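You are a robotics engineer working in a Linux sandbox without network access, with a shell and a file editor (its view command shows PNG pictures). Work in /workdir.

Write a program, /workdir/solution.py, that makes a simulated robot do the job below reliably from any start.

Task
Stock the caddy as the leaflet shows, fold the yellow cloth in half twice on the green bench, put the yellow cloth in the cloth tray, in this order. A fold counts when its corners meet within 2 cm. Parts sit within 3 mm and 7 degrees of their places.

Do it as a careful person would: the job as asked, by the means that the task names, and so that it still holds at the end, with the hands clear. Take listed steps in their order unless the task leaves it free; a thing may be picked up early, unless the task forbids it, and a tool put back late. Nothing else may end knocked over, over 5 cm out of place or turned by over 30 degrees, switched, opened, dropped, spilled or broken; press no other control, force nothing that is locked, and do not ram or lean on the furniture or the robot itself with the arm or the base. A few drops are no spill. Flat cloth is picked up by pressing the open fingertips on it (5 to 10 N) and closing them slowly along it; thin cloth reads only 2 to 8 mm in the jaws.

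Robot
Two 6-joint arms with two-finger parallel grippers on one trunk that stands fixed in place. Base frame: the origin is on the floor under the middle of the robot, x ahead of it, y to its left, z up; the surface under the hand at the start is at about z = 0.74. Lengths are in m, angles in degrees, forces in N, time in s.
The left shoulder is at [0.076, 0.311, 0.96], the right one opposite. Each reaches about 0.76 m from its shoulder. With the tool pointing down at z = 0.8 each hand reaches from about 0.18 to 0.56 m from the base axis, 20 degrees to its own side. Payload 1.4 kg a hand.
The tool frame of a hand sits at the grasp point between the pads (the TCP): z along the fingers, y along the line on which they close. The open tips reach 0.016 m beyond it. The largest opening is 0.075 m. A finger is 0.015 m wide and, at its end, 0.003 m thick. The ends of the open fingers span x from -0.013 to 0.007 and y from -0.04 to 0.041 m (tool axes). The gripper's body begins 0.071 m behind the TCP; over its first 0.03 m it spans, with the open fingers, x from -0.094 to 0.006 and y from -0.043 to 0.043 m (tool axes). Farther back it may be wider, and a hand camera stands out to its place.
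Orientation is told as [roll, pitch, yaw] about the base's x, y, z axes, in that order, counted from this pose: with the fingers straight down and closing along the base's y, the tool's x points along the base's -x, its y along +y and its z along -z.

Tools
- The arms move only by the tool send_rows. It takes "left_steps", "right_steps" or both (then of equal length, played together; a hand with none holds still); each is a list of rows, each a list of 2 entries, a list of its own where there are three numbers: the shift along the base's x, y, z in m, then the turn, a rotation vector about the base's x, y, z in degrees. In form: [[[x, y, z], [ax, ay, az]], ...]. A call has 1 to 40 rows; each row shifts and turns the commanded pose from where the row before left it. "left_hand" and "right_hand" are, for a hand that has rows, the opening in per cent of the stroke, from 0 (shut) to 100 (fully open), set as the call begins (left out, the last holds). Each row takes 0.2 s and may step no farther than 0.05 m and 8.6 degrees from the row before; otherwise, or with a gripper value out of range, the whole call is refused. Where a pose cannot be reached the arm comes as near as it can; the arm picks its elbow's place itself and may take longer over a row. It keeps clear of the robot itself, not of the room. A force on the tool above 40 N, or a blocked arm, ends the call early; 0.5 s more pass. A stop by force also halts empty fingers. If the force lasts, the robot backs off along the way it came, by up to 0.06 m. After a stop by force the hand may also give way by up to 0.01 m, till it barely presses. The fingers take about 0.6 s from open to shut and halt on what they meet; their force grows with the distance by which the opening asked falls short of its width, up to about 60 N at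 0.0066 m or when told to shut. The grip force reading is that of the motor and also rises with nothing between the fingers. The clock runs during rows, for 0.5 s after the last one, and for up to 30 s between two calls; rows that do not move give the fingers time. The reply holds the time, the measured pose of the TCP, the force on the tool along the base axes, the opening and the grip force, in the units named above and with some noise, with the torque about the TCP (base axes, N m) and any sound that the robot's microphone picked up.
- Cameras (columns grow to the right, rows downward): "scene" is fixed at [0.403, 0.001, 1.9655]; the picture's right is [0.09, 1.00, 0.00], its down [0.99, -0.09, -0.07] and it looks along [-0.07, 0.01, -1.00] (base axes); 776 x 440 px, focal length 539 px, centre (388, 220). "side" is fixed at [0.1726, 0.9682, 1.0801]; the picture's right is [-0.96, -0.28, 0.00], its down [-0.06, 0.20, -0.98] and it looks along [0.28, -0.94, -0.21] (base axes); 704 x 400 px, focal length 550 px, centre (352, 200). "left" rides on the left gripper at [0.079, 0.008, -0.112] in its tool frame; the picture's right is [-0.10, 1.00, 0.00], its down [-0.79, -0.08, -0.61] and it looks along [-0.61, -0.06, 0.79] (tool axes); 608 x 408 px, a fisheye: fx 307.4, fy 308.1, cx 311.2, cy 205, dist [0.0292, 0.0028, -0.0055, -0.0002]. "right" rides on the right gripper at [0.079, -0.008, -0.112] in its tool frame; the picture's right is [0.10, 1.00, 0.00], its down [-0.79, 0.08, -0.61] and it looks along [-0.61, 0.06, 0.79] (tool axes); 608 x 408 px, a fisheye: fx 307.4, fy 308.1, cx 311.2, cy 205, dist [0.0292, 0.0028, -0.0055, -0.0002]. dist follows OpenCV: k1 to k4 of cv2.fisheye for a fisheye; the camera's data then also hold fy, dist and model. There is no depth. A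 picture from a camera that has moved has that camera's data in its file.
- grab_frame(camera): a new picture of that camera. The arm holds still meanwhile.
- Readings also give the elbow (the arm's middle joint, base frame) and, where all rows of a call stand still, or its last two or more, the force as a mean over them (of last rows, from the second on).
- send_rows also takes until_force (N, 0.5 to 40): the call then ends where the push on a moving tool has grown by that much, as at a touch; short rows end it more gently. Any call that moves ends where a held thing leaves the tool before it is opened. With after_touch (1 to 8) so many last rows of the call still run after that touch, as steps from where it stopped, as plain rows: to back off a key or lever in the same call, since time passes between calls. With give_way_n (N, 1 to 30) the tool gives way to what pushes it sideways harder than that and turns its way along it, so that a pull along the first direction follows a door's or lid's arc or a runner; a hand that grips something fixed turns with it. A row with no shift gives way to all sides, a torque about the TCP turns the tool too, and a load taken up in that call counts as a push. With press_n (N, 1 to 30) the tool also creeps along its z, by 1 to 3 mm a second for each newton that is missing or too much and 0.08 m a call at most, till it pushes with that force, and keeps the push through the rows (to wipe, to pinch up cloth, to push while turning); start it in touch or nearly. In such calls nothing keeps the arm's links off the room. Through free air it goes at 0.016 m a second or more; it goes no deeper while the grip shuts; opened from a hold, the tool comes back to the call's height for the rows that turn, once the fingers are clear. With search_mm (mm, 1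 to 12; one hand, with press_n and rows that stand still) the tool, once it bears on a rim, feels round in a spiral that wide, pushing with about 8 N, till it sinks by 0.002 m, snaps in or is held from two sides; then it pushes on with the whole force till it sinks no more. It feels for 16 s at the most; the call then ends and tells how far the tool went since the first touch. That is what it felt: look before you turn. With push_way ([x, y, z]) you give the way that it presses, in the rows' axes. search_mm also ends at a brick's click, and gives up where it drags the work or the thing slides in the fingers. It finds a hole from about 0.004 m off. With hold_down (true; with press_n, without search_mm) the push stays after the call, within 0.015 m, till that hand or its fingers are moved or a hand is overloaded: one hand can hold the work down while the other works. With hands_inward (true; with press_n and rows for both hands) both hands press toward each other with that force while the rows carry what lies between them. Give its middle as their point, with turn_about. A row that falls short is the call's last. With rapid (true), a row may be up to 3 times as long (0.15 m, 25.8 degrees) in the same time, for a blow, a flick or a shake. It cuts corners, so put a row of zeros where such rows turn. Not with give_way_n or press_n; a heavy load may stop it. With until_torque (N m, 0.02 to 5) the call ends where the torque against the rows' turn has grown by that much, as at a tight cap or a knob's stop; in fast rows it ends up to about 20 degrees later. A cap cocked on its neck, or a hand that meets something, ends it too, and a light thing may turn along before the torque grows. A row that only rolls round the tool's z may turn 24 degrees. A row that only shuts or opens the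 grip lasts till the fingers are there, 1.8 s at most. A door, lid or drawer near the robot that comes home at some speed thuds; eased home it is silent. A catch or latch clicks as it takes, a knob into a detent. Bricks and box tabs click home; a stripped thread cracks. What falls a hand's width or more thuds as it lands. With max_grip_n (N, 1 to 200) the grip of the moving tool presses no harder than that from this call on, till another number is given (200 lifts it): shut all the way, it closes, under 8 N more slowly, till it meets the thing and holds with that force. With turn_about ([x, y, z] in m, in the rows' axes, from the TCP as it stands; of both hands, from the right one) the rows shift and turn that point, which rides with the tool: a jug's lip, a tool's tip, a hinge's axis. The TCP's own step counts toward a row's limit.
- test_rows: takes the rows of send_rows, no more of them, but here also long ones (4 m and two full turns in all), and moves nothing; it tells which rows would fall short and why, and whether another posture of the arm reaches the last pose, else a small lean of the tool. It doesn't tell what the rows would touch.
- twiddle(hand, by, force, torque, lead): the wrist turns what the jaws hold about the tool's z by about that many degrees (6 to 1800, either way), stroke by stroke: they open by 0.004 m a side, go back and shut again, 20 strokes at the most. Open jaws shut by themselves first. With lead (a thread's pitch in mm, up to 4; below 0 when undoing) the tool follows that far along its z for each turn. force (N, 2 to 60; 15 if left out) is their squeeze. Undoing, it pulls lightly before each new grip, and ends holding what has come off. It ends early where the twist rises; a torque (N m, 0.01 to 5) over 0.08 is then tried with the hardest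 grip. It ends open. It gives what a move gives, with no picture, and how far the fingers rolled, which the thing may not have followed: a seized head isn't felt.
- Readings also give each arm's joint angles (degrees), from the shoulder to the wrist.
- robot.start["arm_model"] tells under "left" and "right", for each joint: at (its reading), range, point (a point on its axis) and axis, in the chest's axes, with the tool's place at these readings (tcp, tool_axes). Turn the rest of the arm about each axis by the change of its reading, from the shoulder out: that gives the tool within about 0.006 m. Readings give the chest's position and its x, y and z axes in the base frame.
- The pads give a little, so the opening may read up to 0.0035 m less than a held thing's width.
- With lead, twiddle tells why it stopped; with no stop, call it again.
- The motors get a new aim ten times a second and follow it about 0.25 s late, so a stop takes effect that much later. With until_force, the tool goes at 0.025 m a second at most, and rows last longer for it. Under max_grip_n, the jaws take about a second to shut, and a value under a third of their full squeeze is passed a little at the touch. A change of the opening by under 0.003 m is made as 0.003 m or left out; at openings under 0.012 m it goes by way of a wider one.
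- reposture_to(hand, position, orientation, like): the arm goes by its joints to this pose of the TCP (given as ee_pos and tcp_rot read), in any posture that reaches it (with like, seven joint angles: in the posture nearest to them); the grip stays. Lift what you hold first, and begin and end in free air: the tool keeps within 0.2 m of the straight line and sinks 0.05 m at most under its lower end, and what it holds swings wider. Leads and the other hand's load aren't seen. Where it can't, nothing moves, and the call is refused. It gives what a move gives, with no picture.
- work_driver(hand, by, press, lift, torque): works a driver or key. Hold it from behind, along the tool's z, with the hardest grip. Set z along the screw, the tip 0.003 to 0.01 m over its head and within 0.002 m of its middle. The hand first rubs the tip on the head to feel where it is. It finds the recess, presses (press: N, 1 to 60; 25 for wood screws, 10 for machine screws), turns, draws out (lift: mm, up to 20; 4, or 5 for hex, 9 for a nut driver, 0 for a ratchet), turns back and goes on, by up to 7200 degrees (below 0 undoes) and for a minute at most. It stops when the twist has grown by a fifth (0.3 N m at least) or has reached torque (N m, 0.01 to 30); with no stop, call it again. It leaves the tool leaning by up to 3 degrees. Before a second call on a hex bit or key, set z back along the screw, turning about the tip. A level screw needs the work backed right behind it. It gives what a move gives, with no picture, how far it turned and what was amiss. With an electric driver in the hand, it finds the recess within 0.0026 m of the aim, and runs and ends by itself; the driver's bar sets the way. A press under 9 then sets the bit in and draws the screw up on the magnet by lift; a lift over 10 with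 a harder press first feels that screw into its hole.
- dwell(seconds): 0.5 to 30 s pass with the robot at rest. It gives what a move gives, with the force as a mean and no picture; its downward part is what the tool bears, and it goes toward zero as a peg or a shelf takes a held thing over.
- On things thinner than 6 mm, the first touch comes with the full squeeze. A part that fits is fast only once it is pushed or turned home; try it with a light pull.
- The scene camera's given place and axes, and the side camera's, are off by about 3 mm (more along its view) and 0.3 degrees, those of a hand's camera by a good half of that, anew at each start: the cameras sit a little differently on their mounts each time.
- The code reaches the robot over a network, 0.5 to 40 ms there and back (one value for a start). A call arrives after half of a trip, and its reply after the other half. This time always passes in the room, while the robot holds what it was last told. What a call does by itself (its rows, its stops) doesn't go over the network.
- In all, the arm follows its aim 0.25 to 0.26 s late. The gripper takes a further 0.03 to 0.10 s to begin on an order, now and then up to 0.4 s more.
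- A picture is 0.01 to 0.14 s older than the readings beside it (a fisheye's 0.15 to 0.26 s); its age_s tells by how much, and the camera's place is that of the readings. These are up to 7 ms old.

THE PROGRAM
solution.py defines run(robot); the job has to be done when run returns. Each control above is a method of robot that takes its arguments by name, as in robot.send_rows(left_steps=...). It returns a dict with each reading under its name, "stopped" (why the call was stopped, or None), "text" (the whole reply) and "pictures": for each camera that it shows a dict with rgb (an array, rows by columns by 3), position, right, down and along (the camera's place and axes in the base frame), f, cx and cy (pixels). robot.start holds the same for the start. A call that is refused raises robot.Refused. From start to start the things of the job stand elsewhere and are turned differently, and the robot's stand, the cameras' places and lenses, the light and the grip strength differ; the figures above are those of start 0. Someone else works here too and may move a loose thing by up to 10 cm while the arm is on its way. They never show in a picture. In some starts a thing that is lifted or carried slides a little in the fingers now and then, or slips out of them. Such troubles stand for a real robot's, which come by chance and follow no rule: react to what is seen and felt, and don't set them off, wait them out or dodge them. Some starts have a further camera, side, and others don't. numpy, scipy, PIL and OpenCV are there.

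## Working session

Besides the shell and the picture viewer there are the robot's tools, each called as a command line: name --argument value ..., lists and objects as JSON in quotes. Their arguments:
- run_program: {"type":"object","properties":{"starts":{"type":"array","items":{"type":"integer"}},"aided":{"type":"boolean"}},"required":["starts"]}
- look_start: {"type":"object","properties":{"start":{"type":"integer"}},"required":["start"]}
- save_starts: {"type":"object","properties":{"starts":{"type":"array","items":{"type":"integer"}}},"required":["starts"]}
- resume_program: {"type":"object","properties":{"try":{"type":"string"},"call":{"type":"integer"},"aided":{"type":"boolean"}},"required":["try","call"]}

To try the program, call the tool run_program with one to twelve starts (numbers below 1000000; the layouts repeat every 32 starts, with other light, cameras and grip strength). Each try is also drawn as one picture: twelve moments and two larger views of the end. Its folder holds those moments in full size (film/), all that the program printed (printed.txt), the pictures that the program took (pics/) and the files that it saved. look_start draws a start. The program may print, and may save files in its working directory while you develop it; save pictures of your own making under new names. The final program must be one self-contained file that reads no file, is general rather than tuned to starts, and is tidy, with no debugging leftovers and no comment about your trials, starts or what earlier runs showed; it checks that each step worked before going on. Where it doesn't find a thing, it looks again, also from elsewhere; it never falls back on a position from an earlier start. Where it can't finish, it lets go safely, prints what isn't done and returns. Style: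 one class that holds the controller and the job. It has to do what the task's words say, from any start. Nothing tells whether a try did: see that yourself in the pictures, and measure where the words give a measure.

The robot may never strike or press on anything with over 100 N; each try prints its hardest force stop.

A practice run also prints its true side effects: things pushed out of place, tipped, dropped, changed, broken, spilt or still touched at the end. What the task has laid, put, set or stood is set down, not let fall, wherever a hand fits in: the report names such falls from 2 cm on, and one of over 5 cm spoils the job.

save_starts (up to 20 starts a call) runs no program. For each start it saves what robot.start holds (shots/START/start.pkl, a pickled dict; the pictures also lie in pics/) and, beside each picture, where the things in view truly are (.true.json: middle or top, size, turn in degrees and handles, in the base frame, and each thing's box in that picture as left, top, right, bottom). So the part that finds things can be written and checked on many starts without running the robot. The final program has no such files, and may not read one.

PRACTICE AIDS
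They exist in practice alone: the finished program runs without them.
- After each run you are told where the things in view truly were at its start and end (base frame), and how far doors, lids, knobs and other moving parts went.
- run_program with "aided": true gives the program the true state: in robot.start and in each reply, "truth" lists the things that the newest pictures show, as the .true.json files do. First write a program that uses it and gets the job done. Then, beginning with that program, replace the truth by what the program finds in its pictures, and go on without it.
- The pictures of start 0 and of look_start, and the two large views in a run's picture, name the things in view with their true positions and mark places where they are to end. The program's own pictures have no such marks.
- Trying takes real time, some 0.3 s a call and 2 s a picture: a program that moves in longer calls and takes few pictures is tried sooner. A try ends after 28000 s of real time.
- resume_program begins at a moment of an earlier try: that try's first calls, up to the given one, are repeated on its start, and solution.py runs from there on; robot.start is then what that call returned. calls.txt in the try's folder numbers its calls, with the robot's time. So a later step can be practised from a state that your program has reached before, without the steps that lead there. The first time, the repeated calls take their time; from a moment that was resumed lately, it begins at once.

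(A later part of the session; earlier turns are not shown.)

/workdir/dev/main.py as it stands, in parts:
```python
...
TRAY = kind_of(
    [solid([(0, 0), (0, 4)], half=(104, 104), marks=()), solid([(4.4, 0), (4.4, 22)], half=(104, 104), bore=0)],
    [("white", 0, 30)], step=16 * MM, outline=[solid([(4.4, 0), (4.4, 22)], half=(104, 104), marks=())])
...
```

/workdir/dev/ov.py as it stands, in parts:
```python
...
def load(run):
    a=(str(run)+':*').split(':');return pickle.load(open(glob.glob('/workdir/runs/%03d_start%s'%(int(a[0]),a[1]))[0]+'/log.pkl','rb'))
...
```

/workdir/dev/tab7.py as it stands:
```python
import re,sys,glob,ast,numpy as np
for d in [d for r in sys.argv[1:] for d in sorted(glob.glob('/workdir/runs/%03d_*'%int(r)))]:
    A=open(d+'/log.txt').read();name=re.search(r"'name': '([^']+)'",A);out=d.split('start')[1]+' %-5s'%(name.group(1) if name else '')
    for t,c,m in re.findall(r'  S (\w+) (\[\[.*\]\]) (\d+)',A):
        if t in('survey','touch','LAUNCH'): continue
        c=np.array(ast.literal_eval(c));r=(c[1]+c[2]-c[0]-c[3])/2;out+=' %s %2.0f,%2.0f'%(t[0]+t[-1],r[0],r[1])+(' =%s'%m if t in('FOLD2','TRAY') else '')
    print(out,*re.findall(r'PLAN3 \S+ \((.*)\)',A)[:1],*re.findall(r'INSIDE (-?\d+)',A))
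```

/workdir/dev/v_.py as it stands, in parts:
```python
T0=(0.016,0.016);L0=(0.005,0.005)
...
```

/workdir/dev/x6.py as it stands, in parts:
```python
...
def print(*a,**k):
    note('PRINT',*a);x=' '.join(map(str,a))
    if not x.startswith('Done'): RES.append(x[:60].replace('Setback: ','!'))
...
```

```bash
cd /workdir; sed -n 420,470p src/e_cloth.py; cat src/f_main.py; cat dev/v_.py dev/xa.py dev/x6.py
```

```text
            self.press({"right": tools[0]}, {"right": -P["rub"] * UP})
            self.cl("touch", "right")
            push = {"right": P["rub"] * (0.5 * self.tow_hold()[:3, 0] - UP)}
            for tool, opening in zip(tools[1:], openings[1:]):
                self.carry({"right": [tool]}, push=push, pushing=True, fumbling=True, max_grip_n=P["g"][2], right_hand=100 * opening / STROKE)
            self.grip({"right": 0}, force=P["g"][2], rows=4, fumbling=True)
            self.grip({"right": 0}, fumbling=True)
            self.say("PINCH %.1f" % (self.arms["right"].gap * 1000))
            self.cl("pinched", "right")
            if self.arms["right"].gap > 1.2 * MM:
                return
            self.grip({"right": 0.03})
            self.rise(["right"], 0.04)
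        raise RuntimeError("the fingers do not get hold of the folded cloth")

    def tow(self):
        """Tows the folded cloth straight over the tray's rim, which keeps its layers together."""
        plan, tray = self.line_up(), self.frame("tray")
        self.scoop(plan.grasp)
        if "tray" not in self.look("scene") and self.find("tray", 0.14) and norm((self.frame("tray") - tray)[:2, 3]) > 0.015:
            raise RuntimeError("the tray has been moved")
        for k in range(0, len(plan.tools), 2):
            self.carry({"right": plan.tools[k:k + 2]}, pace=P["tow"], settle=0)
            self.cl("tow%d" % k)
        if P["flap"]:
            end, way = plan.tools[-1], -heading_vector(plan.yaw)
            self.carry({"right": [shifted(end, P["flap"] * UP - back * way) for back in [0.45 * P["flap"]]]}, pace=P["tow"])
            self.cl("flap")
            self.carry({"right": [shifted(end, 0.55 * P["flap"] * UP - 0.1 * P["flap"] * way), shifted(end, 0.004 * way)]}, pace=P["tow"])
            self.cl("down")
        self.grip({"right": 0.03}, rows=3)
        self.cl("open")
        self.move({"right": self.frame("right") @ pose(-0.04 * UP)}, pace=0.015)
        self.rise(["right"], 0.05)
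        self.ground, self.cloth_yaw = TABLE + 4 * MM, plan.yaw

    def stow_cloth(self):
        if self.folds < 2:
            raise RuntimeError("it is not folded")
        if "tray" not in self.things:
            self.search_for("tray")
        for _ in range(3):
            self.attempt(self.tow)
            inside = abs(apply(inv(self.frame("tray")), self.survey_cloth())[:, :2]) - TRAY.half
            self.cl("TRAY")
            self.say("INSIDE", inside.max() * 1000)
            if inside.mean(0).max() < 0:
                break
        if inside.max() > 0:
            raise RuntimeError("it is not wholly inside")

    # ---- the whole job

    def hands_off(self):
        """Opens both hands from the cloth and lifts them. An item in the left hand stays there."""
        for hand, arm in self.arms.items():
            if not self.children(hand):
                self.grip({hand: max(arm.gap, 0.03)}, rows=3)
            if self.frame(hand)[2, 3] < TABLE + 0.12:
                self.rise([hand])

    def attempt(self, step, *arguments):
        """Does a step. If it goes wrong, frees the hands and gives what the trouble was."""
        try:
            step(*arguments)
        except (RuntimeError, self.robot.Refused) as trouble:
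            print(f"Setback: {trouble}.")
            with contextlib.suppress(RuntimeError, self.robot.Refused):
                self.hands_off()
            return trouble

    def work(self):
        for hand in HANDS:
            self.take_aim(hand)
        for title, step in (("stock the caddy", self.stock_caddy), ("fold the cloth in half twice", self.fold_cloth),
                            ("put the cloth in its tray", self.stow_cloth)):
            trouble = self.attempt(step)
            print(f"Not done: {title}; {trouble}." if trouble else f"Done: {title}.")
        self.attempt(self.park, *HANDS)


def run(robot):
    Job(robot).work()
T0=(0.016,0.016);L0=(0.005,0.005)
B=dict(skip=1,inset=((0.014, 0.014), (0.015, 0.024)),w=(0.046,0.046),tent=(T0,(0.024,0.025)),lift=(L0,(0.012,0.006)),stretch=(0.008,0.003))
VARS=[dict(B,name='h25',ridge=(0.025,0.016,0.008,0,0.0)),
      dict(B,name='h25f',ridge=(0.025,0.016,0.008,0,0.0),flap=0.09),
      dict(B,name='h18',ridge=(0.018,0.014,0.007,0,0.0)),
      dict(B,name='h18f',ridge=(0.018,0.014,0.007,0,0.0),flap=0.09)]

def sc(s):
    if not P.get('skip'):
        try: Job.stock_caddy(s)
        finally: sock(s)
    else:
        s.look_from_above()
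        for side in (.45,0,-.45): s.peer('left',s.frame('caddy')[:3,3],side)
        s.peer('left',s.frame('air blower' if 'air blower' in s.things else 'caddy')[:3,3])
Dbg.stock_caddy=sc
def stow(s):
    if P.get('stop'): s.cl('FOLD2');raise KeyboardInterrupt
    Job.stow_cloth(s)
Dbg.stow_cloth=stow
def experiment(j):
    V=VARS[int(round(abs(j.scene_pose[:3,3]).sum()*1e4))%len(VARS)];P.update(V);note('VAR',V);RES.append(V.get('name',''))
    try: j.work()
    except KeyboardInterrupt: pass
    finally: _print(*RES,'t%.0f'%j.robot.time);note('RES',*RES)
SHOW=False
def cl(j,tag,*cams):
    if cams:
        for c in (cams if tag in('pinched','undone','arch') else cams[:1] if SHOW else ()): j.robot.grab_frame(camera=c)
    t=j.robot.truth.get('yellow cloth')
    if t is None: return
    c=np.array(t['own_corners'])*1000
    ex=[]
    if tag in('touch','pinched','raised'):
        for h in HANDS if j.folds<2 else cams:
            tip=apply(j.frame(h),TIP)*1000;y=j.frame(h)[:3,1]
            ex+=[h[0],tip.round().astype(int).tolist(),'roll %.1f'%(y[2]/DEG),'d',((c-tip)@y).round().astype(int).tolist()]
    j.say('CLOTH',tag,c.round().astype(int).tolist(),*ex,'top',t.get('top_z'))
    r=lambda v:v.round().astype(int).tolist()
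    ctr=np.array(t['centre'])*1000
    if tag=='survey' and j.folds==1:
        R=rot_z(bearing(ctr-c.mean(0)));note('F1',r((c[0]-c[3])@R),r((c[1]-c[2])@R))
    if tag in('FOLD2','TRAY','LAUNCH'): RES.append('%s %d'%(tag,max(norm(a-b) for a in c for b in c)))
    if j.folds==2 or tag=='FOLD2':
        R=rot_z(bearing(ctr-c.mean(0))+np.pi/4)
        note('  S',tag,[r((x-c.mean(0))@R) for x in c],round(max(norm(a-b) for a in c for b in c)),'top',t.get('top_z'))
    return c
Dbg.cl=cl
def wrapm(name):
    f=getattr(Job,name)
    def g(s,*a,**k):
        t=time.time()
        try: r=f(s,*a,**k)
        except RuntimeError as e: s.say('<<',name,a[:1],'FAILED',e);raise
        if name=='route': s.say('== route',a[0],'tilt %.0f'%(np.arccos(-r.grasp[2,2])/DEG),None if r.seat is None else r.seat[:3,3]*1000,'%.1fs'%(time.time()-t))
        else: s.say('<<',name,a[:1],r,'gap %.1f'%(1000*s.arms['left'].gap))
        return r
    setattr(Dbg,name,g)
for n in ('route','pick','insert','set_down','regain','search_for','let_go','trace'): wrapm(n)
_ch=Dbg.check_hold
def ch(s,n):
    r=_ch(s,n);e=apply(inv(s.socket(n)),s.frame(n)[:3,3])*1000
    if norm(e)<60: s.say('     at',n,e,'tip %.1f'%(np.arccos(min(1,s.frame(n)[2,2]))/DEG),'F',s.arms['left'].force)
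    return r
Dbg.check_hold=ch

VAR={};RES=[]
def redo(s):
    r=P['redo'] and s.folds==1
    if r: P['redo']-=1
    return r
Dbg.redo=redo
_ins=Dbg.insert
def ins(s,name):
    if P.get('drop')==name[:3]:
        P['drop']=None;F=s.frame('left');s.move({'left':shifted(F,.01*UP)@pose(rotation=rot_y(-24*DEG))});s.grip({'left':STROKE},rows=4);s.move({'left':shifted(s.frame('left'),.04*UP)});raise RuntimeError('TEST drop')
    s.bias=np.array(P.pop('off')[1:]+(0,))*MM if P.get('off',[0])[0]==name[:3] else 0*UP
    try: return _ins(s,name)
    finally: s.bias=0*UP
Dbg.insert=ins;Dbg.bias=0*UP
Dbg.socket=lambda s,n:Job.socket(s,n)@pose(s.bias)
def sock(j):
    T=j.robot.truth;out=[]
    if 'caddy' not in T or 'caddy' not in j.things: return
    c=T['caddy'];y=bearing(j.frame('caddy')[:,0]);R=rot_z(y+wrap(c['yaw']*DEG-y,np.pi/2))
    for n,k in ITEMS.items():
        t=T.get(TN[n],{});d=(np.array(t.get('centre',t.get('top',[0]*3)))-c['centre'])@R*1000
        e=norm(d[:2]-k.socket);z=t.get('foot_top_z',[0])[0]*1000-750.5
        if e>3.5 or abs(z)>2.5 or t.get('tilt',0)>6: out.append('%s %.0f z%.0f t%s'%(n[:3],e,z,t.get('tilt')))
    RES.append('SOCK '+(' '.join(out) or 'ok'))
def sc(s):
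    try:
        if P.get('skip'):
            s.look_from_above()
            for side in (.3,-.3): s.peer('left',s.frame('caddy')[:3,3],side)
        else: Job.stock_caddy(s)
    finally:
        if not P.get('skip'): sock(s)
        if P.get('only'): note(traceback.format_exc());raise KeyboardInterrupt
Dbg.stock_caddy=sc
def print(*a,**k):
    note('PRINT',*a);x=' '.join(map(str,a))
    if not x.startswith('Done'): RES.append(x[:60].replace('Setback: ','!'))
def experiment(j):
    k=min(VAR,key=lambda k:norm(j.scene_pose[:3,3]-k),default=None)
    V=VAR[k] if k is not None and norm(j.scene_pose[:3,3]-k)<1e-3 else {};P.update(V);note('VAR',V);ITEMS['air blower'].squeeze=P.get('sq',ITEMS['air blower'].squeeze)
    try: j.work()
    except KeyboardInterrupt: pass
    finally: _print(*RES,'t%.0f'%j.robot.time);note('RES',*RES)
```

```bash
cd /workdir; cat src/d_caddy.py
```

```text
    # ---- finding the things

    def look_from_above(self):
        """Parks the arms and brings all that the scene camera shows up to date."""
        self.park(*HANDS)
        seen = self.look("scene")
        for name in KINDS:
            if name in self.things and name not in seen and self.things[name].parent is None:
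                self.find(name, within=0.14) or self.find(name)
            elif name not in self.things:
                self.find(name)
            if name == "tray" and self.leaflet is None:
                self.leaflet = find_leaflet(self.view, self.bodies())
                mask_out(self.view, [] if self.leaflet is None else [self.leaflet])
        self.overview = self.view

    def search_for(self, name):
        """Finds a thing that is not where it was: from above, then with a hand from several sides."""
        hand = "right" if name == "tray" else "left"
        last = self.frame(name)[:3, 3] if name in self.things else None
        if name in ITEMS:
            self.things.pop(name, None)
        if not self.children(hand):
            self.look_from_above()
            if name in self.view.seen or name in ITEMS and self.find(name, lying=True):
                return
        places = [] if last is None else [(last, 0.0), (last, 0.35), (last, -0.35)]
        places += [(SHOULDER[hand] + reach * heading_vector(angle * DEG), 0.0)
                   for reach in (0.3, 0.5) for angle in (30, 0, -20 if hand == "right" else -30)]
        for place, side in places:
            if name in self.peer(hand, place, side) or self.find(name) or name in ITEMS and self.find(name, lying=True):
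                return
        raise RuntimeError(f"the {name} is nowhere to be seen")

    def confirm(self, hand, name):
        """Looks with a hand. True if the thing is where it was thought, False if it had to be found anew."""
        lying = not self.upright(name)
        if name in self.look(hand):
            quality = self.view.seen[name].quality
            return name not in ITEMS or quality > 0.7 or not self.find(name, 0.015, lying, better_than=quality + 0.1)
        if not self.find(name, 0.14, lying):
            self.search_for(name)
        return False

    def upright(self, name):
        return self.frame(name)[2, 2] > 0.9

    # ---- choosing how to hold an item

    def socket(self, name):
        return self.frame("caddy") @ pose(np.r_[ITEMS[name].socket, FLOOR] * MM)

    @staticmethod
    def width(name, grasp):
        """An item's width between the fingers, which grasp it at this pose in its own frame."""
        kind = ITEMS[name]
        return 2 * (kind.half.max() if kind.round else abs(grasp[:2, 1]) @ kind.half)

    def best_placing(self, name, seat, grasp, obstacles):
        """The least strain with which a grasp sets an item on a seat, and the item's turn about its axis for that."""
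        spins = [pose(rotation=rot_z(angle * DEG)) for angle in range(0, 360, 10 if ITEMS[name].round else 180)]
        strains = [strain_of("left", seat @ spin @ grasp, self.width(name, grasp) + 8 * MM, obstacles) for spin in spins]
        return min(strains), spins[np.argmin(strains)]

    @staticmethod
    def grasps(name, upright):
        """Groups of grasps in an item's frame, which hold it alike but for its symmetry, each with its strain."""
        kind = ITEMS[name]
        for hold, (tilt, back) in itertools.product(kind.holds, UPRIGHT_GRASPS if upright else LYING_GRASPS):
            for headings in [np.arange(0, 360, 10)] if kind.round else [(0, 180), (90, 270)]:
                group = [pose((hold * UP - back * np.sign(tilt) * heading_vector(heading * DEG)) * MM,
                              leaning(heading * DEG, tilt * DEG)) for heading in headings]
                if hand_distance(apply(inv(group[0]), kind.points), STROKE).min() > 2 * MM:
                    yield group, (((tilt - 12) / 35) ** 2 if upright else (back / 8) ** 2) + abs(hold - kind.holds[0]) / 8

    def distrust(self, tool):
        """The strain of a grasp that is like one that has failed."""
        return sum(8 * np.exp(-norm(difference(tool, bad) / ([0.03] * 3 + [30 * DEG] * 3)) ** 2) for bad in self.bad_grasps)

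    def plan(self, name, start, seat):
        """The least strain with which an item goes from start to seat in one grasp, and that grasp."""
        obstacles = self.obstacles(name)
        best = Bag(strain=np.inf, grasp=None, seat=seat)
        for group, strain in self.grasps(name, min(start[2, 2], seat[2, 2]) > 0.9):
            if strain < best.strain:
                strain += self.best_placing(name, seat, group[0], obstacles)[0]
            if strain < best.strain:
                opening = self.width(name, group[0]) + 16 * MM
                strains = [strain + strain_of("left", start @ grasp, opening, obstacles) + self.distrust(start @ grasp) for grasp in group]
                if min(strains) < best.strain:
                    best.strain, best.grasp = min(strains), group[np.argmin(strains)]
        return best

    def free_spots(self, name):
        """A few places on the bench, apart from each other, where the left hand has room to set an item down."""
        places = lattice(np.arange(0.2, 0.7, 0.02), np.arange(-0.2, 0.7, 0.02))
        room = np.minimum(room_map(self.overview, "bench")(places) + 0.025, 0.1)
        room = np.minimum(room, cKDTree(self.obstacles(name)[:, :2]).query(places)[0])
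        reach = norm(places - SHOULDER["left"][:2], axis=1)
        merit = np.where((room > 0.055) & (places[:, 0] > 0.25) & (reach < 0.5), room - 0.3 * abs(reach - 0.36), -1)
        spots = []
        while len(spots) < 3 and merit.max() > -1:
            spots.append(np.r_[places[merit.argmax()], 0])
            merit[norm(places - spots[-1][:2], axis=1) < 0.1] = -1
        return spots

    def stopovers(self, name, lying=False):
        """Poses on the bench, each with the strain that it takes to get the item from there into its socket."""
        options = []
        for spot in self.free_spots(name):
            standing = [shifted(frame, spot) for frame in resting(ITEMS[name], False)[::4]]
            standing = [(seat, self.plan(name, seat, self.socket(name)).strain) for seat in standing]
            if lying:
                seat, strain = min(standing, key=lambda option: option[1])
                laid = [shifted(frame, spot) for frame in resting(ITEMS[name], True)[::3]]
                standing = [(frame, strain + self.plan(name, frame, seat).strain) for frame in laid]
            options += [option for option in standing if option[1] < np.inf]
        return options

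    def route(self, name):
        """The next move of an item: into its socket if that is easy, else to a stopover on the bench."""
        start = self.frame(name)
        direct = self.plan(name, start, self.socket(name))
        moves = [(direct.strain, Bag(grasp=direct.grasp, seat=None))] if self.upright(name) else []
        for lying in (False,) if self.upright(name) else (False, True):
            if min((strain for strain, _ in moves), default=np.inf) > (8 if self.upright(name) else 30):
                for seat, onward in self.stopovers(name, lying):
                    move = self.plan(name, start, seat)
                    moves.append((move.strain + onward + 4, move))
        strain, move = min(moves, key=lambda option: option[0], default=(np.inf, None))
        if strain == np.inf:
            raise RuntimeError(f"there is no way to take hold of the {name}")
        return move

    # ---- stocking the caddy

    def pick(self, name, grasp):
        """Takes an item off the bench. False if it has moved meanwhile, so that the grasp must be chosen anew."""
        def goal(height):
            return shifted(self.frame(name) @ grasp, height * UP)

        width, planned = self.width(name, grasp), goal(0)
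        self.grip({"left": width + 16 * MM})
        self.bad_grasps.append(planned)
        self.travel({"left": goal(0.075)})
        for height in (0.04, 0.0):
            if not self.confirm("left", name) or norm(goal(0)[:3, 3] - planned[:3, 3]) > 0.012:
                self.bad_grasps.pop()
                return False
            self.move({"left": goal(height)}, pace=0.015)
        for _ in range(3):
            if name not in self.look("left"):
                raise RuntimeError(f"the {name} is not between the fingers")
            if norm(goal(0)[:3, 3] - self.frame("left")[:3, 3]) < 3.5 * MM:
                break
            self.move({"left": goal(0)})
        self.grip({"left": 0}, force=ITEMS[name].squeeze, rows=5)
        if not 0.7 * width - 2 * MM < self.arms["left"].gap < width + 5 * MM:
            raise RuntimeError(f"the fingers did not close on the {name}")
        self.bad_grasps.pop()
        self.attach(name)
        self.look("left")
        self.move({"left": shifted(self.frame("left"), 0.03 * UP)}, pace=0.015)
        self.check_hold(name)
        return True

    def attach(self, name):
        """From now on the item rides with the left hand, whose pads have centred and squared it."""
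        def local(errors):
            return inv(self.frame("left", errors)) @ self.frame(name, errors)

        kind, gap, closing, change = ITEMS[name], self.arms["left"].gap, self.held(name)[:3, 1], np.eye(len(self.errors))
        squash = pose(rotation=np.eye(3) - max(1 - (gap + P["pad"]) / self.width(name, self.held(name)), 0) * np.outer(closing, closing))
        change[self.slot[name]] = self.sensitivity(local, name, "left")
        self.things[name] = Bag(parent="left", local=local(self.errors), squash=squash, gap=gap, quality=0, touched=False, tries=0)
        self.errors[self.slot[name]], self.doubt = 0, change @ self.doubt @ change.T
        shoves = np.array([np.r_[3 * MM * closing, 0, 0, 0], np.r_[0, 0, 0, 3 * DEG * np.cross(closing, UP)],
                           np.r_[0, 0, 0, 4 * DEG * UP * (not kind.round)]])
        self.loosen(name, shoves.T @ shoves + self.sliding_doubt(name, 0.5 * MM, P["swing"] * DEG))
        for point in [0 * UP, kind.height * UP] + [0.03 * np.cross(np.round(closing), UP)] * (not kind.round):
            self.learn(lambda errors: apply(local(errors), point)[1], 0.4 * MM, name)

    def check_hold(self, name):
        """Looks with the left hand, makes sure that it still holds the item, and gives the names of the things seen."""
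        seen = self.look("left")
        if self.arms["left"].gap < self.things[name].gap - (6 if name in seen else 2.5) * MM:
            raise RuntimeError(f"the {name} has slipped")
        return seen

    def let_go(self, name, parent, seat):
        """Opens the fingers from an item that rests on a seat, and draws them up."""
        self.grip({"left": self.width(name, self.held(name)) + 8 * MM}, rows=3)
        self.enter(name, parent, seat, resting_doubt(seat, (0.7 if parent else 3) * MM, 1 * DEG))
        self.move({"left": shifted(self.frame("left"), 0.06 * UP)}, pace=0.015)

    def set_down(self, name, seat=None):
        """Sets the held item on the bench: on the seat if it can, else where it is easiest to carry on from."""
        def options():
            yield [] if seat is None else [(seat, 0)]
            yield self.stopovers(name)
            yield self.stopovers(name, lying=True)
            yield [(shifted(frame, spot), 9 * lying) for spot in self.free_spots(name)
                   for lying in (False, True) for frame in resting(ITEMS[name], lying)[::3]]

        for seats in options():
            placings = [(*self.best_placing(name, place, self.held(name), self.obstacles()), place, onward) for place, onward in seats]
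            strain, spin, place, _ = min(placings, key=lambda placing: placing[0] + placing[3], default=[np.inf] * 4)
            if strain < np.inf:
                break
        else:
            raise RuntimeError(f"there is no room to set the {name} down")
        self.travel({"left": shifted(place @ spin, 0.045 * UP) @ self.held(name)})
        for height in (0.02, 0.006, -0.002):
            self.check_hold(name)
            self.move({"left": shifted(place @ spin, height * UP) @ self.held(name)}, pace=0.008)
        self.check_hold(name)
        self.let_go(name, None, shifted(place @ spin, (self.frame(name) - place)[:3, 3] * (1, 1, 0)))

    @staticmethod
    def entry(name, lean):
        """An item's poses in its socket's frame as it goes in with its top leaning: low edge first, to the wall, then upright."""
        toward = unit(lean) if ITEMS[name].round else np.sign(lean)
        edge = toward * np.r_[ITEMS[name].foot, 0]
        return [pose(edge + (RIM - FLOOR + height) * MM * UP - inset * MM * toward, turn(share * np.cross(UP, lean))) @ pose(-edge)
                for inset, height, share in P["entry"]]

    def leans(self, name, spin):
        """The ways to lean the held item into its socket, the easiest first."""
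        kind, grasp, obstacles, options = ITEMS[name], spin @ self.held(name), self.obstacles(), []
        steepest = np.r_[np.arccos(kind.foot / (kind.foot + SOCKET_PLAY)), 0]
        ways = (grasp[:3, 1] * (1, 1, 0)) @ np.array([rot_z(k * np.pi / 4) for k in range(8)]) if kind.round else lattice((-1, 1), (-1, 1), [0])
        for share, way in itertools.product((P["lean"], 0.35), ways):
            lean = share * steepest * way
            strain = max(strain_of("left", self.socket(name) @ step @ grasp, self.arms["left"].gap, obstacles) for step in self.entry(name, lean)[1:5:2])
            options += [(strain + 20 * (P["lean"] - share), lean)] if strain < np.inf else []
        return [lean for _, lean in sorted(options, key=lambda option: option[0])] or [1e-3 * ways[0]]

    def lower(self, name, steps, pace):
        """Takes the held item through poses in its socket's frame, and gives how high its foot then is above the floor."""
        self.carry({"left": [self.socket(name) @ step @ self.held(name) for step in steps]}, pace=pace)
        for _ in range(2):
            self.check_hold(name)
            if "caddy" not in self.view.missed:
                return self.frame(name)[2, 3] - self.socket(name)[2, 3]
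            self.note_reply(self.robot.dwell(seconds=0.5))
            self.loosen("caddy", resting_doubt(self.frame("caddy"), 3 * MM, 1.5 * DEG, tipping=0))
        raise RuntimeError("the caddy has been moved")

    def thread(self, name, spin, lean):
        """Tries once to bring the held item's foot into its socket. If it stays outside, lifts it off the rim."""
        steps = [step @ spin for step in self.entry(name, lean)]
        self.lower(name, steps[:1], 0.012)
        self.lower(name, steps[1:2], 0.008)
        self.things[name].touched = True
        if self.lower(name, steps[2:], P["pace"]) < (RIM - FLOOR - 6) * MM and name in self.view.seen:
            return True
        self.lower(name, [shifted(spin, (RIM - FLOOR + 15) * MM * UP)], 0.012)
        return False

    def insert(self, name):
        """Puts the held item into its socket, or on the bench if that cannot be done with this hold."""
        thing = self.things[name]
        thing.tries += 1
        for searched in (False, True):
            strain, spin = self.best_placing(name, self.socket(name), self.held(name), self.obstacles())
            if strain == np.inf or thing.tries > 3 or not thing.quality:
                return self.set_down(name)
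            self.travel({"left": shifted(self.socket(name) @ spin, (RIM - FLOOR + 30) * MM * UP) @ self.held(name)})
            if "caddy" in self.check_hold(name) or searched or self.confirm("left", "caddy"):
                break
        for attempt in range(5):
            if strain_of("left", self.socket(name) @ spin @ self.held(name), self.arms["left"].gap, self.obstacles()) == np.inf:
                return
            leans = self.leans(name, spin)
            if self.thread(name, spin, leans[attempt % len(leans)]):
                break
        else:
            thing.tries += 2
            raise RuntimeError(f"the {name} does not enter its socket")
        if not any(self.lower(name, [shifted(spin, -push * UP)], 0.007) < spare
                   for push, spare in ((0.002, 0.002), (0.005, 0.003), (0.008, 0.008))):
            raise RuntimeError(f"the {name} does not reach the bottom of its socket")
        self.let_go(name, "caddy", self.socket(name) @ spin)
        if name not in self.look("left") and name in self.view.missed:
            self.trace(name)

    def stocked(self, name):
        return name in self.children("caddy")

    def trace(self, name):
        """Finds out where an item that has left the fingers is: in its socket, or somewhere on the bench."""
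        self.enter(name, "caddy", self.socket(name), resting_doubt(self.socket(name), 0.7 * MM, 1 * DEG))
        for side in (0, 0.4, -0.4):
            self.peer("left", self.socket(name)[:3, 3], side)
            if convincing(self.view.seen.get(name), 0.45):
                return
        self.search_for(name)

    def regain(self, name):
        """After a setback: lifts the hand clear, and finds out whether it still holds the item or where that is."""
        arm, carried = self.arms["left"], name in self.children("left")
        if carried:
            self.grip({"left": 0}, force=ITEMS[name].squeeze, rows=8, fumbling=True)
        if not carried or arm.gap < 3 * MM:
            self.grip({"left": max(arm.gap + 12 * MM, 0.03)})
        elif arm.gap < self.things[name].gap - 2.5 * MM:
            vars(self.things[name]).update(gap=arm.gap, squash=np.eye(4), quality=0)
        if self.frame("left")[2, 3] < TABLE + 0.19:
            self.move({"left": shifted(self.frame("left"), 0.04 * UP)}, pace=0.015)
        if carried and not arm.opening:
            self.check_hold(name)
        elif carried or self.stocked(name) or name not in self.things:
            self.trace(name)

    def stock(self, name):
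        """Brings an item into its socket from wherever it is."""
        upset = False
        for _ in range(14):
            try:
                if self.setbacks[name] > 5:
                    break
                if upset:
                    self.regain(name)
                upset = False
                if name not in self.things:
                    self.search_for(name)
                if self.stocked(name):
                    return
                if self.children("left"):
                    self.insert(name)
                    continue
                move = self.route(name)
                if self.pick(name, move.grasp) and move.seat is not None:
                    self.set_down(name, move.seat)
            except RuntimeError as trouble:
                print(f"Setback: {trouble}.")
                upset = True
                self.setbacks[name] += 1 if name in self.things else 3
        if self.children("left"):
            self.set_down(name)

    def stock_caddy(self):
        """Stocks the caddy in the leaflet's steps. Within a step the far sockets come first, which leaves most room."""
        self.look_from_above()
        for name in KINDS:
            if name not in self.things:
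                self.attempt(self.search_for, name)
        if "caddy" not in self.things:
            raise RuntimeError("the caddy is missing")
        for side in (0.3, -0.3):
            self.peer("left", self.frame("caddy")[:3, 3], side)
        for _ in range(2):
            if all(map(self.stocked, ITEMS)):
                return
            for step in LEAFLET_STEPS:
                for name in sorted(step, key=lambda name: -norm(self.socket(name)[:2, 3] - SHOULDER["left"][:2])):
                    self.stock(name)
            self.look_from_above()
            for name in [name for name in self.children("caddy") if name not in self.view.seen]:
                self.attempt(self.trace, name)
        missing = [name for name in ITEMS if not self.stocked(name)]
        if missing:
            raise RuntimeError("it lacks the " + " and the ".join(missing))
```

```bash
cd /workdir; ls runs | tail -3; d=$(ls -d runs/050* | head -1); ls $d; ls $d/pics | wc -l; cat $d/printed.txt | head; for f in $d/*.json $d/*.txt; do echo $f $(wc -c < $f); done; cd dev; export OMP_NUM_THREADS=1; timeout 100 python tab6.py 049 | cut -c1-260; timeout 100 python tab6.py 050 | cut -c1-260; timeout 100 python tab7.py 050 | cut -c1-220
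```

```text
050_start711
050_start714
050_start733
calls.txt
film
film.png
log.pkl
log.txt
pics
printed.txt
solution.py
90
h25 FOLD2 7 LAUNCH 7 TRAY 10 !it is not wholly inside. Not done: put the cloth in its tray; it is not wholly inside t269
runs/050_start673/*.json
runs/050_start673/calls.txt 2984
runs/050_start673/log.txt 11867
runs/050_start673/printed.txt 121
049:578 h25  e  8 12 (-1 -1) a  8 13 (-1 -2) s 29 36 (-3 -3) p 29 36 (-3 -3) z [22 18 18 31] g 3.5 2.9 F   7, -2   8, -2  -0,  5 =11
049:579 h25  e 12 11 (-3  1) a 12 12 (-3  0) s 16 18 (-5  2) p 16 18 (-5  2) z [13  9 10 19] g 3.4 2.7 F   7, -1  11, -4   4,  2 =12
049:583 h25  e  9 14 ( 0  0) a 11 19 ( 0  0) s 19 36 (-1 -1) p 19 36 (-1 -1) z [12 10 12 24] g 3.7 3.7 F   8,  2   8, -1  -0,  6 =11
049:605 h45  e  9 17 (-2  1) a 12 22 (-2 -1) s 26 36 ( 0  1) p 26 36 ( 0  1) z [13 10 13 20] g 3.4 5.0 F   6,  1   7,  5   3,  6 =9
049:610 h70  e 11 13 ( 1 -1) a 29 33 ( 0 -2) s 46 51 ( 0 -2) p 46 51 ( 0 -2) z [23 19 21 28] g 4.2 2.9 F   8,  1   6,  8   3,  7 =11
049:611 h25  e  9 15 (-2  1) a  8 17 (-1  0) s 26 37 (-4  2) p 26 37 (-4  2) z [21 18 18 29] g 3.7 2.8 F   6, -0   8, -4  -0,  1 =10
049:615 h70  e 10 14 ( 0 -1) a 31 52 (-3 -17) s 48 70 (-14 -14) p 48 70 (-13 -14) z [39 25 26 45] g 3.7 3.4 F  21, -1  20, 23   4,  8 =30
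049:637 h25  e  7 12 ( 0  0) a  7 16 ( 0 -1) s 29 32 ( 0  3) p 29 32 ( 0  3) z [21 21 21 28] g 3.9 2.7 F   4,  1   6, -7   5, -6 =11
049:642 h45  e  8 12 ( 0 -1) a 16 19 ( 0 -2) s 27 39 (-3 -4) p 27 39 (-2 -3) z [23 17 17 29] g 3.6 2.6 F  11, -3  15, -4   7, -0 =15
049:643 h45  e  9 15 ( 2 -1) a 11 29 ( 2 -1) s 21 34 ( 2  0) p 27 37 ( 5 -2) z [18 14 27 41] g 3.6 2.9 F   6, -3  -0, 29 -13, 39 =46
049:647 h45  e 11  5 ( 0  0) a 12  1 (-0  1) s 12  1 (-0  1) p 12  1 (-0  1) z [27 19 23 38] g 0.0 0.0 F  11, -4  11, -3   1,  2 =12
049:669 h70  e  6 10 ( 2 -1) a 17 23 ( 3 -1) s 19 25 ( 2 -1) p 19 25 ( 3 -1) z [ 5  1  1 11] g 1.8 2.4 F   4,  0 -22,-76  -2,  9 =87
050:673 h25  e 11 11 ( 0  1) a 11 16 ( 1  0) s 21 37 ( 1  3) p 22 37 ( 0  3) z [18 18 18 25] g 4.1 2.9 F   5,  2   6,  2   1,  3 =7
050:674 h25  e 12 12 (-3  1) a 13 13 (-2  1) s 13 21 (-2  0) p 13 21 (-2  0) z [11  5  6 18] g 3.2 3.0 F   9, -3  12, -4   3,  2 =13
050:675 h18f e  8 12 (-1  0) a -4 14 (-1  0) s  7 27 (-4 -20) p 10 31 (-3 -26) z [11  1  1 27] g 8.3 5.9 F -14,-47  30,-54 -14, 22 =87
050:679 h18f e 10  9 ( 1 -1) a 10  4 ( 0 -1) s 10 19 ( 1 -31) p 10 19 ( 2 -31) z [14 12  1 20] g 1.9 3.5 F   1,  2   1,-65  -4,  4 =69
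050:682 h18f e  5 17 ( 0  0) a  5 16 ( 1  0) s 25 35 (-3 -19) p 25 36 (-3 -20) z [12 10  8 21] g 3.0 3.2 F   6, -0  12, -7   2,  3 =14
050:691 h25  e 10 12 (-1 -2) a  7 10 ( 0 -1) s 12 18 (-7 -11) p 12 18 (-7 -11) z [ 8  1  1 14] g 1.9 2.7 F -22,-61  35,-53   0, 10 =75
050:701 h25f e 14 11 ( 0 -2) a  7 15 (-1 -2) s 17 32 (-2 -22) p 17 31 (-2 -20) z [14  8  9 25] g 3.4 3.2 F   9,  4  12,  5  -1, 14 =16
050:706 h18f e  9 14 (-2  1) a  5 13 (-2  0) s 15 16 (-4  3) p 15 16 (-4  3) z [14  8  8 19] g 2.3 5.6 F  12, -5  14, -6   7, -1 =15
050:707 h18  e 10 13 ( 1  0) a 11 12 ( 0  1) s 12 19 (-1 -1) p 12 19 (-1 -1) z [11  7  6 19] g 2.9 2.9 F   8, -1  11, -3   3,  2 =12
050:711 h25  e 11 12 ( 1  1) a  0 16 ( 1  1) s 13 15 (-1  2) p 13 15 (-1  2) z [ 9  6  6 13] g 2.7 4.3 F   4,  2   8,  2   7,  2 =8
050:714 h18f e 15 10 ( 3  2) a  9 15 ( 2  3) s 11 30 ( 5 -4) p 13 33 ( 7 -4) z [ 9  1 26 35] g 8.5 2.9 F  14, -4  -8, 24 -12, 27 =40
050:733 h18f e 13 16 ( 0  1) a 11 17 ( 0  1) s 20 29 (-1 -2) p 19 29 (-1 -2) z [16 13 13 26] g 3.0 4.0 F   4,  2   9,  3  -3, 11 =14
673 h25   F2 -2, 1 =7 pd  0, 0 t0  0, 0 t2  0, 0 t4  2, 0 t6  6, 1 t8  4, 2 t0  6, 0 on  6, 1 TY  6, 1 =10 2, 22, 256, -2, 24, 30 7
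674 h25   F2 -0, 3 =14 pd -1, 2 t0  1, 1 t2  0, 1 t4  5, 1 t6  7, 2 t8  9, 2 t0  9, 1 on  9, 1 TY  9, 1 =16 2, 11, 260, -2, 24, 30 -5
675 h18f  F2 -10,14 =88 pd -8,14 t0 -4, 8 t2 -2, 4 t4 -2,-11 t6  1,-9 t8 -0,-8 t0  3,-10 fp  3,-10 dn  2,-9 on  2,-10 TY  2,-10 =88 5, 23, 251, -2, 24, 30 6
679 h18f  F2 32, 0 =69 pd 35,-2 t0 36, 2 t2 38, 4 t4 42, 6 t6 36,-1 t8 42,20 t0 43,16 fp 44,20 dn 43,20 on 42,20 TY 43,20 =80 1, 2, 280, -2, 0, 30 6
682 h18f  F2  2, 4 =15 pd  3, 4 t0  2, 4 t2  4, 5 t4  3, 4 t6  5, 4 t8  2, 6 t0  4, 4 fp  4, 4 dn  4, 5 on  4, 5 TY  4, 5 =15 1, 22, 258, -2, 24, 30 33
691 h25   F2 -16,25 =75 pd -11,24 t0 -10,22 t2 -0,-4 t4  0,-5 t6  2,-2 t8  3,-4 t0  3,-5 on  3,-4 TY  3,-4 =71 7, -17, 261, -2, 12, 15 -0
701 h25f  F2 -8, 0 =16 pd -6,-2 t0 -5,-2 t2 -5,-1 t4 -4,-2 t6 -2, 0 t8 -1, 1 t0 -1, 1 fp -2, 0 dn -1, 0 on -2, 0 TY -2, 0 =13 5, 12, 267, -2, 24, 30 15
706 h18f  F2  1, 4 =16 pd  3, 4 t0  3, 4 t2  3, 3 t4  4, 3 t6  3, 2 t8  6, 3 t0  6, 2 fp  6, 2 dn  5, 3 on  5, 3 TY  6, 3 =17 1, 2, 279, -2, 0, 30 9
707 h18   F2 -1, 3 =12 pd  1, 3 t0  1, 2 t2  1, 3 t4  4, 1 t6  7, 3 t8  8, 2 t0  8, 1 on  8, 2 TY  8, 2 =14 4, 23, 253, -2, 24, 30 -1
711 h25   F2 -2, 5 =9 pd  0, 4 t0  0, 3 t2  0, 2 t4  1, 3 t6  2, 2 t8  3, 4 t0  3, 2 on  4, 2 TY  4, 2 =10 3, 2, 280, -2, 0, 30 5
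714 h18f  F2 -28,-17 =41 pd -26,-16 t0 -26,-18 t2 -26,-17 t4 -22,-16 t6 -14,-13 t8 -15,-14 t0 -15,-13 fp -14,-13 dn -14,-14 on -16,-12 TY -14,-13 =27 3, 23, 255, -2, 24, 30 16
733 h18f  F2 -6, 0 =14 pd -4,-0 t0 -1,-2 t2 -2,-1 t4  0, 0 t6  4, 2 t8  5, 1 t0  4, 0 fp  5, 2 dn  5, 2 on  4, 1 TY  4, 1 =11 5, 13, 267, -2, 24, 30 2bash: runs/050_start673/*.json: No such file or directory
```

```bash
cd /workdir/dev; cat dbg.py tab6.py tab7.py fake.py
```

```text
import pickle,time,traceback
np.set_printoptions(precision=1,suppress=True,linewidth=220)
TN={'caddy':'caddy','tray':'cloth tray','tissue pack':'blue tissue pack','dropper bottle':'dropper bottle','air blower':'red air blower','finger cot jar':'finger cot jar','swab tube':'swab tube','inspection torch':'purple inspection torch'}
LOG=[]
_print=print
def note(*a): LOG.append(' '.join(map(str,a)))
def print(*a,**k): note('PRINT',*a);_print(*[str(x)[:150] for x in a])
class Tap:
    def __init__(s,robot): s.r=robot;s.start=robot.start;s.Refused=robot.Refused;s.log=[('start',{},robot.start)];s.truth={};s.time=0;s.n=0
    def __getattr__(s,k):
        def f(**kw):
            r=getattr(s.r,k)(**kw);s.log.append((k,kw,r));s.time=r.get('time',s.time);s.n+=1
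            for t in r.get('truth') or []:
                if t['name']!='cloth tray' or 'top' in t: s.truth[t['name']]=t
            if k!='test_rows':
                ex=[l for l in r['text'].split('\n') if k!='grab_frame' and (not l.startswith(('left_','right_','chest','time','left joints','right joints')))]
                if ex or r['stopped']: note('    TEXT',k,r['stopped'],ex)
            return r
        return f
class Dbg(Job):
    def say(s,*a): note('[%d %.0f]'%(s.robot.n,s.robot.time),*a)
    def accept(s,name,f):
        Job.accept(s,name,f)
        if f is not None: s.notes.append('%s%s %.2f/%.2f/%.1f'%(name[:3],'' if name in s.view.seen else '!',f.edges,f.quality,f.surprise))
    notes=[]
    def look(s,camera):
        s.notes=[];t=time.time();r=Job.look(s,camera);s.say('look',camera,'%.1fs'%(time.time()-t),'; '.join(s.notes))
        s.robot.log.append(('state',dict(camera=camera,eye=s.eye(camera),frames={n:s.frame(n) for n in [*HANDS,*s.things]},seen=r,leaflet=s.leaflet,gap={h:s.arms[h].gap for h in HANDS},parents={n:t.parent for n,t in s.things.items()}),None));return r
    def find(s,name,*a,**k):
        s.notes=[];r=Job.find(s,name,*a,**k);s.say('find',name,a,k,r,s.frame(name)[:3,3]*1000 if r else '',s.notes);return r
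    def follow(s,paths,**kw):
        Job.follow(s,paths,**kw)
        if VERBOSE: s.say('  move',*['%s %s err %s'%(h,s.frame(h)[:3,3]*1000,(s.frame(h)[:3,3]-forward(h,p[-1])[:3,3])*1000) for h,p in paths.items()])
    def terr(s,n):
        t=s.robot.truth.get(TN[n])
        if t is None: return None
        return (apply(s.frame(n),KINDS[n].height/2*UP)-t.get('centre',t.get('top')))*1000
VERBOSE=False
def run(robot):
    tap=Tap(robot);j=Dbg(tap)
    try: experiment(j)
    except Exception as e: note(traceback.format_exc());_print('EXC',repr(e)[:200])
    finally: pickle.dump(tap.log,open('log.pkl','wb'));open('log.txt','w').write('\n'.join(LOG)+'\n')
import re,sys,glob,ast,numpy as np
from numpy.linalg import norm
for d in [d for r in sys.argv[1:] for d in sorted(glob.glob('/workdir/runs/%03d_*'%int(r)))]:
    A=open(d+'/log.txt').read().split('\n')
    k=[i for i,l in enumerate(A) if 'PLAN ' in l];e=next((i for i,l in enumerate(A) if 'CLOTH FOLD2' in l),len(A));L=A[max(k[-1:]+[0]):e+1];g=lambda p:[l for l in L if p in l]
    C=lambda t,i=0:np.array(ast.literal_eval(re.search(r'\[\[.*?\]\]',g('CLOTH '+t)[i]).group(0)),float)
    c0=C('touch');u=(c0[1]-c0[0]);u[2]=0;u/=norm(u);v=np.cross([0,0,1],u);R=np.c_[u,v];out=d.split('_start')[0][-3:]+':'+d.split('start')[1]
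    name=re.search(r"'name': '([^']+)'",A[0]);out+=' %-4s'%(name.group(1) if name else '')
    for t in('eased','arch','soft','pinched'):
        if not g('CLOTH '+t): continue
        m=(C(t)-c0)@R;out+=' %s %2.0f %2.0f (%2.0f %2.0f)'%(t[0],m[3,0],-m[2,0],(m[0]-m[3]).sum(),(m[1]-m[2])@(-1,1))
    out+=' z %s'%(C('lifted')[[3,0,1,2],2]-740).astype(int)
    out+=' g '+' '.join(re.findall(r'firm ([\d.]+)',g('PINCH left')[0]))
    for t in('FOLD2',):
        c=C(t);m=(c-c[3])@R;out+=' %s %3.0f,%3.0f %3.0f,%3.0f %3.0f,%3.0f'%(t[0],*m[0],*m[1],*m[2])
    print(out,'=%d'%max(norm(a-b) for a in c for b in c))
import re,sys,glob,ast,numpy as np
for d in [d for r in sys.argv[1:] for d in sorted(glob.glob('/workdir/runs/%03d_*'%int(r)))]:
    A=open(d+'/log.txt').read();name=re.search(r"'name': '([^']+)'",A);out=d.split('start')[1]+' %-5s'%(name.group(1) if name else '')
    for t,c,m in re.findall(r'  S (\w+) (\[\[.*\]\]) (\d+)',A):
        if t in('survey','touch','LAUNCH'): continue
        c=np.array(ast.literal_eval(c));r=(c[1]+c[2]-c[0]-c[3])/2;out+=' %s %2.0f,%2.0f'%(t[0]+t[-1],r[0],r[1])+(' =%s'%m if t in('FOLD2','TRAY') else '')
    print(out,*re.findall(r'PLAN3 \S+ \((.*)\)',A)[:1],*re.findall(r'INSIDE (-?\d+)',A))
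# dry run with a fake robot: catches slips of the pen only
import sys,geo,numpy as np
exec(open('../solution.py').read())
class Fake:
    class Refused(Exception): pass
    def __init__(s,i):
        s.start=geo.load(i);s.T={h:read_tool(s.start,h) for h in HANDS};s.g=dict.fromkeys(HANDS,.075);s.t=0
        s.m={h:inv(s.T[h])@camera_pose(s.start['pictures'][h]) for h in HANDS};s.truth=[dict(v,name=k) for k,v in geo.truth(i).items()]
    def reply(s,**k):
        r=dict(stopped=None,text='',time=s.t,truth=s.truth,**k)
        for h in HANDS:
            T=forward(h,inverse(h,s.T[h]));r[h+'_ee_pos']=T[:3,3];r[h+'_tcp_rot']=Rotation.from_matrix(T[:3,:3]@FINGERS_DOWN).as_euler('xyz',degrees=True);r[h+'_finger_gap']=s.g[h];r[h+'_ft_force']=[0,0,0];r[h+'_grip_force']=0
        return r
    def send_rows(s,**k):
        assert set(k)<={'left_steps','right_steps','left_hand','right_hand','max_grip_n','until_force','press_n','search_mm','push_way'},k
        assert len({len(k[h+'_steps']) for h in HANDS if h+'_steps' in k})==1
        for h in HANDS:
            for d,w in k.get(h+'_steps',[]):
                assert norm(d)<=.05 and norm(w)<=8.6,(d,w)
                s.T[h]=pose(s.T[h][:3,3]+d,turn(np.array(w)*DEG)@s.T[h][:3,:3])
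            if h+'_hand' in k: assert 0<=k[h+'_hand']<=100;s.g[h]=max(getattr(s,'least',.004),k[h+'_hand']*.00075)
        s.t+=.5+.2*len(k.get('left_steps') or k['right_steps']);return s.reply()
    def reposture_to(s,hand,position,orientation): s.T[hand]=pose(position,Rotation.from_euler('xyz',orientation,degrees=True).as_matrix()@FINGERS_DOWN);return s.reply()
    def dwell(s,seconds): s.t+=seconds;return s.reply()
    def grab_frame(s,camera):
        p=dict(s.start['pictures'][camera])
        if camera in HANDS:
            E=forward(camera,inverse(camera,s.T[camera]))@s.m[camera];p.update(position=E[:3,3],right=E[:3,0],down=E[:3,1],along=E[:3,2],rgb=p['rgb']*0+60)
        return s.reply(pictures={camera:p})
if __name__=='__main__':
    if 'Dbg' in globals():
        def sv(s):
            s.look_from_above();a,b=((.148,.148),(.148,.072),(.072,.072))[s.folds]
            f=pose((.44,-.03,TABLE),rot_z(s.cloth_yaw)) if s.ground==TABLE else pose(s.frame('tray')[:3,3],rot_z(s.cloth_yaw))
            if s.folds==2 and s.ground==TABLE and hasattr(s,'slid'): f=pose(s.slid[:3,3],rot_z(s.cloth_yaw))
            s.place_cloth(apply(f,[(-a,-b,0),(a,-b,0),(a,b,0),(-a,b,0)]),.01);return s.corners()
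        Dbg.survey_cloth=sv
        def sl(s,p):
            Job.slide_cloth(s,p)
            if s.folds==2: s.slid=p.end
        Dbg.slide_cloth=sl
        room_map=lambda *a:(lambda p:(np.array([.395,.605])-abs(p[...,:2]-(.63,0))).min(-1))
        def lk(s,c):
            if c=='scene' and not s.things: return Job.look(s,c)
            if c=='scene' or s.view is None: s.take_picture(c)
            s.view.seen={n:Bag(quality=.8,edges=.8) for n in s.things}
            if c=='left':
                for n in s.children("left"): s.loosen(n,s.sliding_doubt(n,MM,DEG));s.things[n].quality=.8
            return set(s.things)
        Dbg.look=lk;Dbg.sight_cloth=lambda s:set()
        def fd(s,n,*a,**k):
            t=s.robot.r.truth;t=[x for x in t if x['name']==TN[n]][0];m=t.get('centre',t.get('top'))
            if n in('caddy','tray') and Job.find(s,n): return True
            s.enter(n,None,pose((m[0],m[1],TABLE),rot_z(t.get('yaw',0)*DEG)),np.eye(6)*1e-6);return True
        Dbg.find=fd
        _pk=Dbg.pick
        def pk(s,n,g): s.robot.r.least=s.width(n,g);return _pk(s,n,g)
        Dbg.pick=pk
        _lg=Dbg.let_go
        def lg(s,*a): s.robot.r.least=.004;return _lg(s,*a)
        Dbg.let_go=lg
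        if 0: Dbg.obstacles=lambda s,*a:apply(s.frame('tray'),TRAY.points) if 'tray' in s.things else np.zeros((1,3))
    import os;os.chdir('/tmp');r=Fake(int(sys.argv[1]));run(r);print('sim time',r.t)
```

```bash
cd /workdir/dev; cat > tab8.py <<'E'
# where the cloth ends in the tray (truth)
import re,sys,glob,ast,pickle,numpy as np
from numpy.linalg import norm
for d in [d for r in sys.argv[1:] for d in sorted(glob.glob('/workdir/runs/%03d_*'%int(r)))]:
    A=open(d+'/log.txt').read();name=re.search(r"'name': '([^']+)'",A)
    if 'CLOTH TRAY' not in A: continue
    L=pickle.load(open(d+'/log.pkl','rb'));T={};T0={}
    for k,kw,r in L:
        if r:
            for t in r.get('truth') or []:
                if t['name']!='cloth tray' or 'top' in t: T[t['name']]=t;T0.setdefault(t['name'],t)
    c=T['yellow cloth'];t=T['cloth tray'];C=np.array(c['own_corners'])*1000;m=np.array(c['centre'])*1000;tc=np.array(t['top'])*1000
    u=(m-C.mean(0))[:2];u/=norm(u);v=np.array([-u[1],u[0]]);a=np.radians(t['yaw']);R=np.array([[np.cos(a),-np.sin(a)],[np.sin(a),np.cos(a)]])
    e=(m-tc)[:2];ang=(np.degrees(np.arctan2(u[1],u[0]))-t['yaw'])%90-45
    print(d[-12:],name and name.group(1),'fwd %3.0f side %3.0f askew %3.0f'%(e@u,e@v,ang),'corner out %3.0f'%(abs((C-tc)[:,:2]@R).max()-104),'top',c.get('top_z'),'size',c.get('size'),'tray moved %.0f'%norm(tc-np.array(T0['cloth tray']['top'])*1000),re.findall(r'INSIDE (-?\d+)',A))
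print(c,t)
E
timeout 200 python tab8.py 050 042
```

```text
050_start673 h25 fwd  16 side   4 askew  21 corner out -27 top 0.761 size None tray moved 1 ['7']
050_start674 h25 fwd   7 side  -6 askew  12 corner out -17 top 0.756 size None tray moved 0 ['-5']
050_start675 h18f fwd  15 side   7 askew  16 corner out -18 top 0.772 size None tray moved 0 ['6']
050_start679 h18f fwd  23 side  -6 askew   7 corner out -21 top 0.764 size None tray moved 1 ['6']
050_start682 h18f fwd   9 side -33 askew  42 corner out -11 top 0.787 size None tray moved 4 ['33']
050_start691 h25 fwd  17 side   1 askew -23 corner out -12 top 0.773 size None tray moved 0 ['-0']
050_start701 h25f fwd  20 side -18 askew  24 corner out -22 top 0.776 size None tray moved 0 ['15']
050_start706 h18f fwd  19 side -18 askew  12 corner out -23 top 0.769 size None tray moved 6 ['9']
050_start707 h18 fwd   8 side  -2 askew  26 corner out -13 top 0.757 size None tray moved 1 ['-1']
050_start711 h25 fwd   7 side -21 askew  13 corner out -12 top 0.769 size None tray moved 1 ['5']
050_start714 h18f fwd  33 side -10 askew  25 corner out -36 top 0.779 size None tray moved 4 ['16']
050_start733 h18f fwd  21 side  -9 askew  15 corner out -28 top 0.767 size None tray moved 0 ['2']
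042_start192 None fwd  10 side   0 askew   1 corner out -25 top 0.772 size None tray moved 1 ['-22']
042_start193 None fwd  19 side  -4 askew  25 corner out -18 top 0.771 size None tray moved 2 ['6']
042_start196 None fwd   0 side   2 askew  13 corner out -11 top 0.762 size None tray moved 0 ['-10']
042_start198 None fwd  11 side -14 askew  -1 corner out -29 top 0.765 size None tray moved 0 ['-11']
042_start201 None fwd   5 side -25 askew  14 corner out  -9 top 0.773 size None tray moved 0 ['7']
042_start203 None fwd  12 side  -4 askew  17 corner out -19 top 0.767 size None tray moved 0 ['-5']
042_start204 None fwd   1 side  -9 askew  16 corner out  -7 top 0.757 size None tray moved 1 ['-3']
042_start206 None fwd  12 side -17 askew  33 corner out -15 top 0.779 size None tray moved 1 ['9']
042_start207 None fwd   5 side -13 askew  24 corner out  -4 top 0.77 size None tray moved 1 ['6']
042_start208 None fwd  10 side  -6 askew -19 corner out -18 top 0.771 size None tray moved 0 ['-8']
042_start210 None fwd   1 side   6 askew  12 corner out -12 top 0.762 size None tray moved 1 ['-13']
042_start211 None fwd   6 side -25 askew  -5 corner out -22 top 0.765 size None tray moved 0 ['-5']
{'name': 'yellow cloth', 'centre': [0.512, -0.332, 0.748], 'corners': [[0.422, -0.384, 0.757], [0.559, -0.418, 0.765], [0.608, -0.287, 0.749], [0.468, -0.238, 0.749]], 'top_z': 0.765, 'own_corners': [[0.474, -0.238, 0.746], [0.468, -0.238, 0.749], [0.468, -0.242, 0.75], [0.467, -0.251, 0.745]], 'lies_open': 0.27} {'name': 'cloth tray', 'top': [0.532, -0.316, 0.744], 'size': [0.208, 0.208], 'yaw': 75.0}
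```

```bash
cd /workdir/dev; cat > endv.py <<'E'
import sys,glob,pickle,numpy as np,cv2
exec(open('/workdir/src/a_geometry.py').read())
ims=[]
for d in [d for r in sys.argv[1:] for d in sorted(glob.glob('/workdir/runs/%03d_*'%int(r)))]:
    L=pickle.load(open(d+'/log.pkl','rb'))
    st=[kw for k,kw,r in L if k=='state'][-1];p=[r['pictures']['scene'] for k,kw,r in L if r and 'scene' in (r.get('pictures') or {})][-1]
    if 'tray' not in st['frames']: continue
    q=(st['frames']['tray'][:3,3]-p['position'])@np.c_[p['right'],p['down'],p['along']];u,v=(q[:2]/q[2]*p['f']+(p['cx'],p['cy'])).astype(int)
    im=cv2.copyMakeBorder(np.asarray(p['rgb']),100,100,100,100,0)[v+20:v+180,u+20:u+180];im=cv2.resize(im,None,fx=2,fy=2,interpolation=cv2.INTER_CUBIC).copy()
    cv2.putText(im,d.split('start')[1],(4,18),0,.6,(255,0,0),2);ims.append(im)
while len(ims)%4: ims.append(ims[0]*0)
cv2.imwrite('/workdir/v/a.png',np.vstack([np.hstack(ims[i:i+4]) for i in range(0,len(ims),4)])[...,::-1])
E
timeout 200 python endv.py 050
```

```text
(no output)
```

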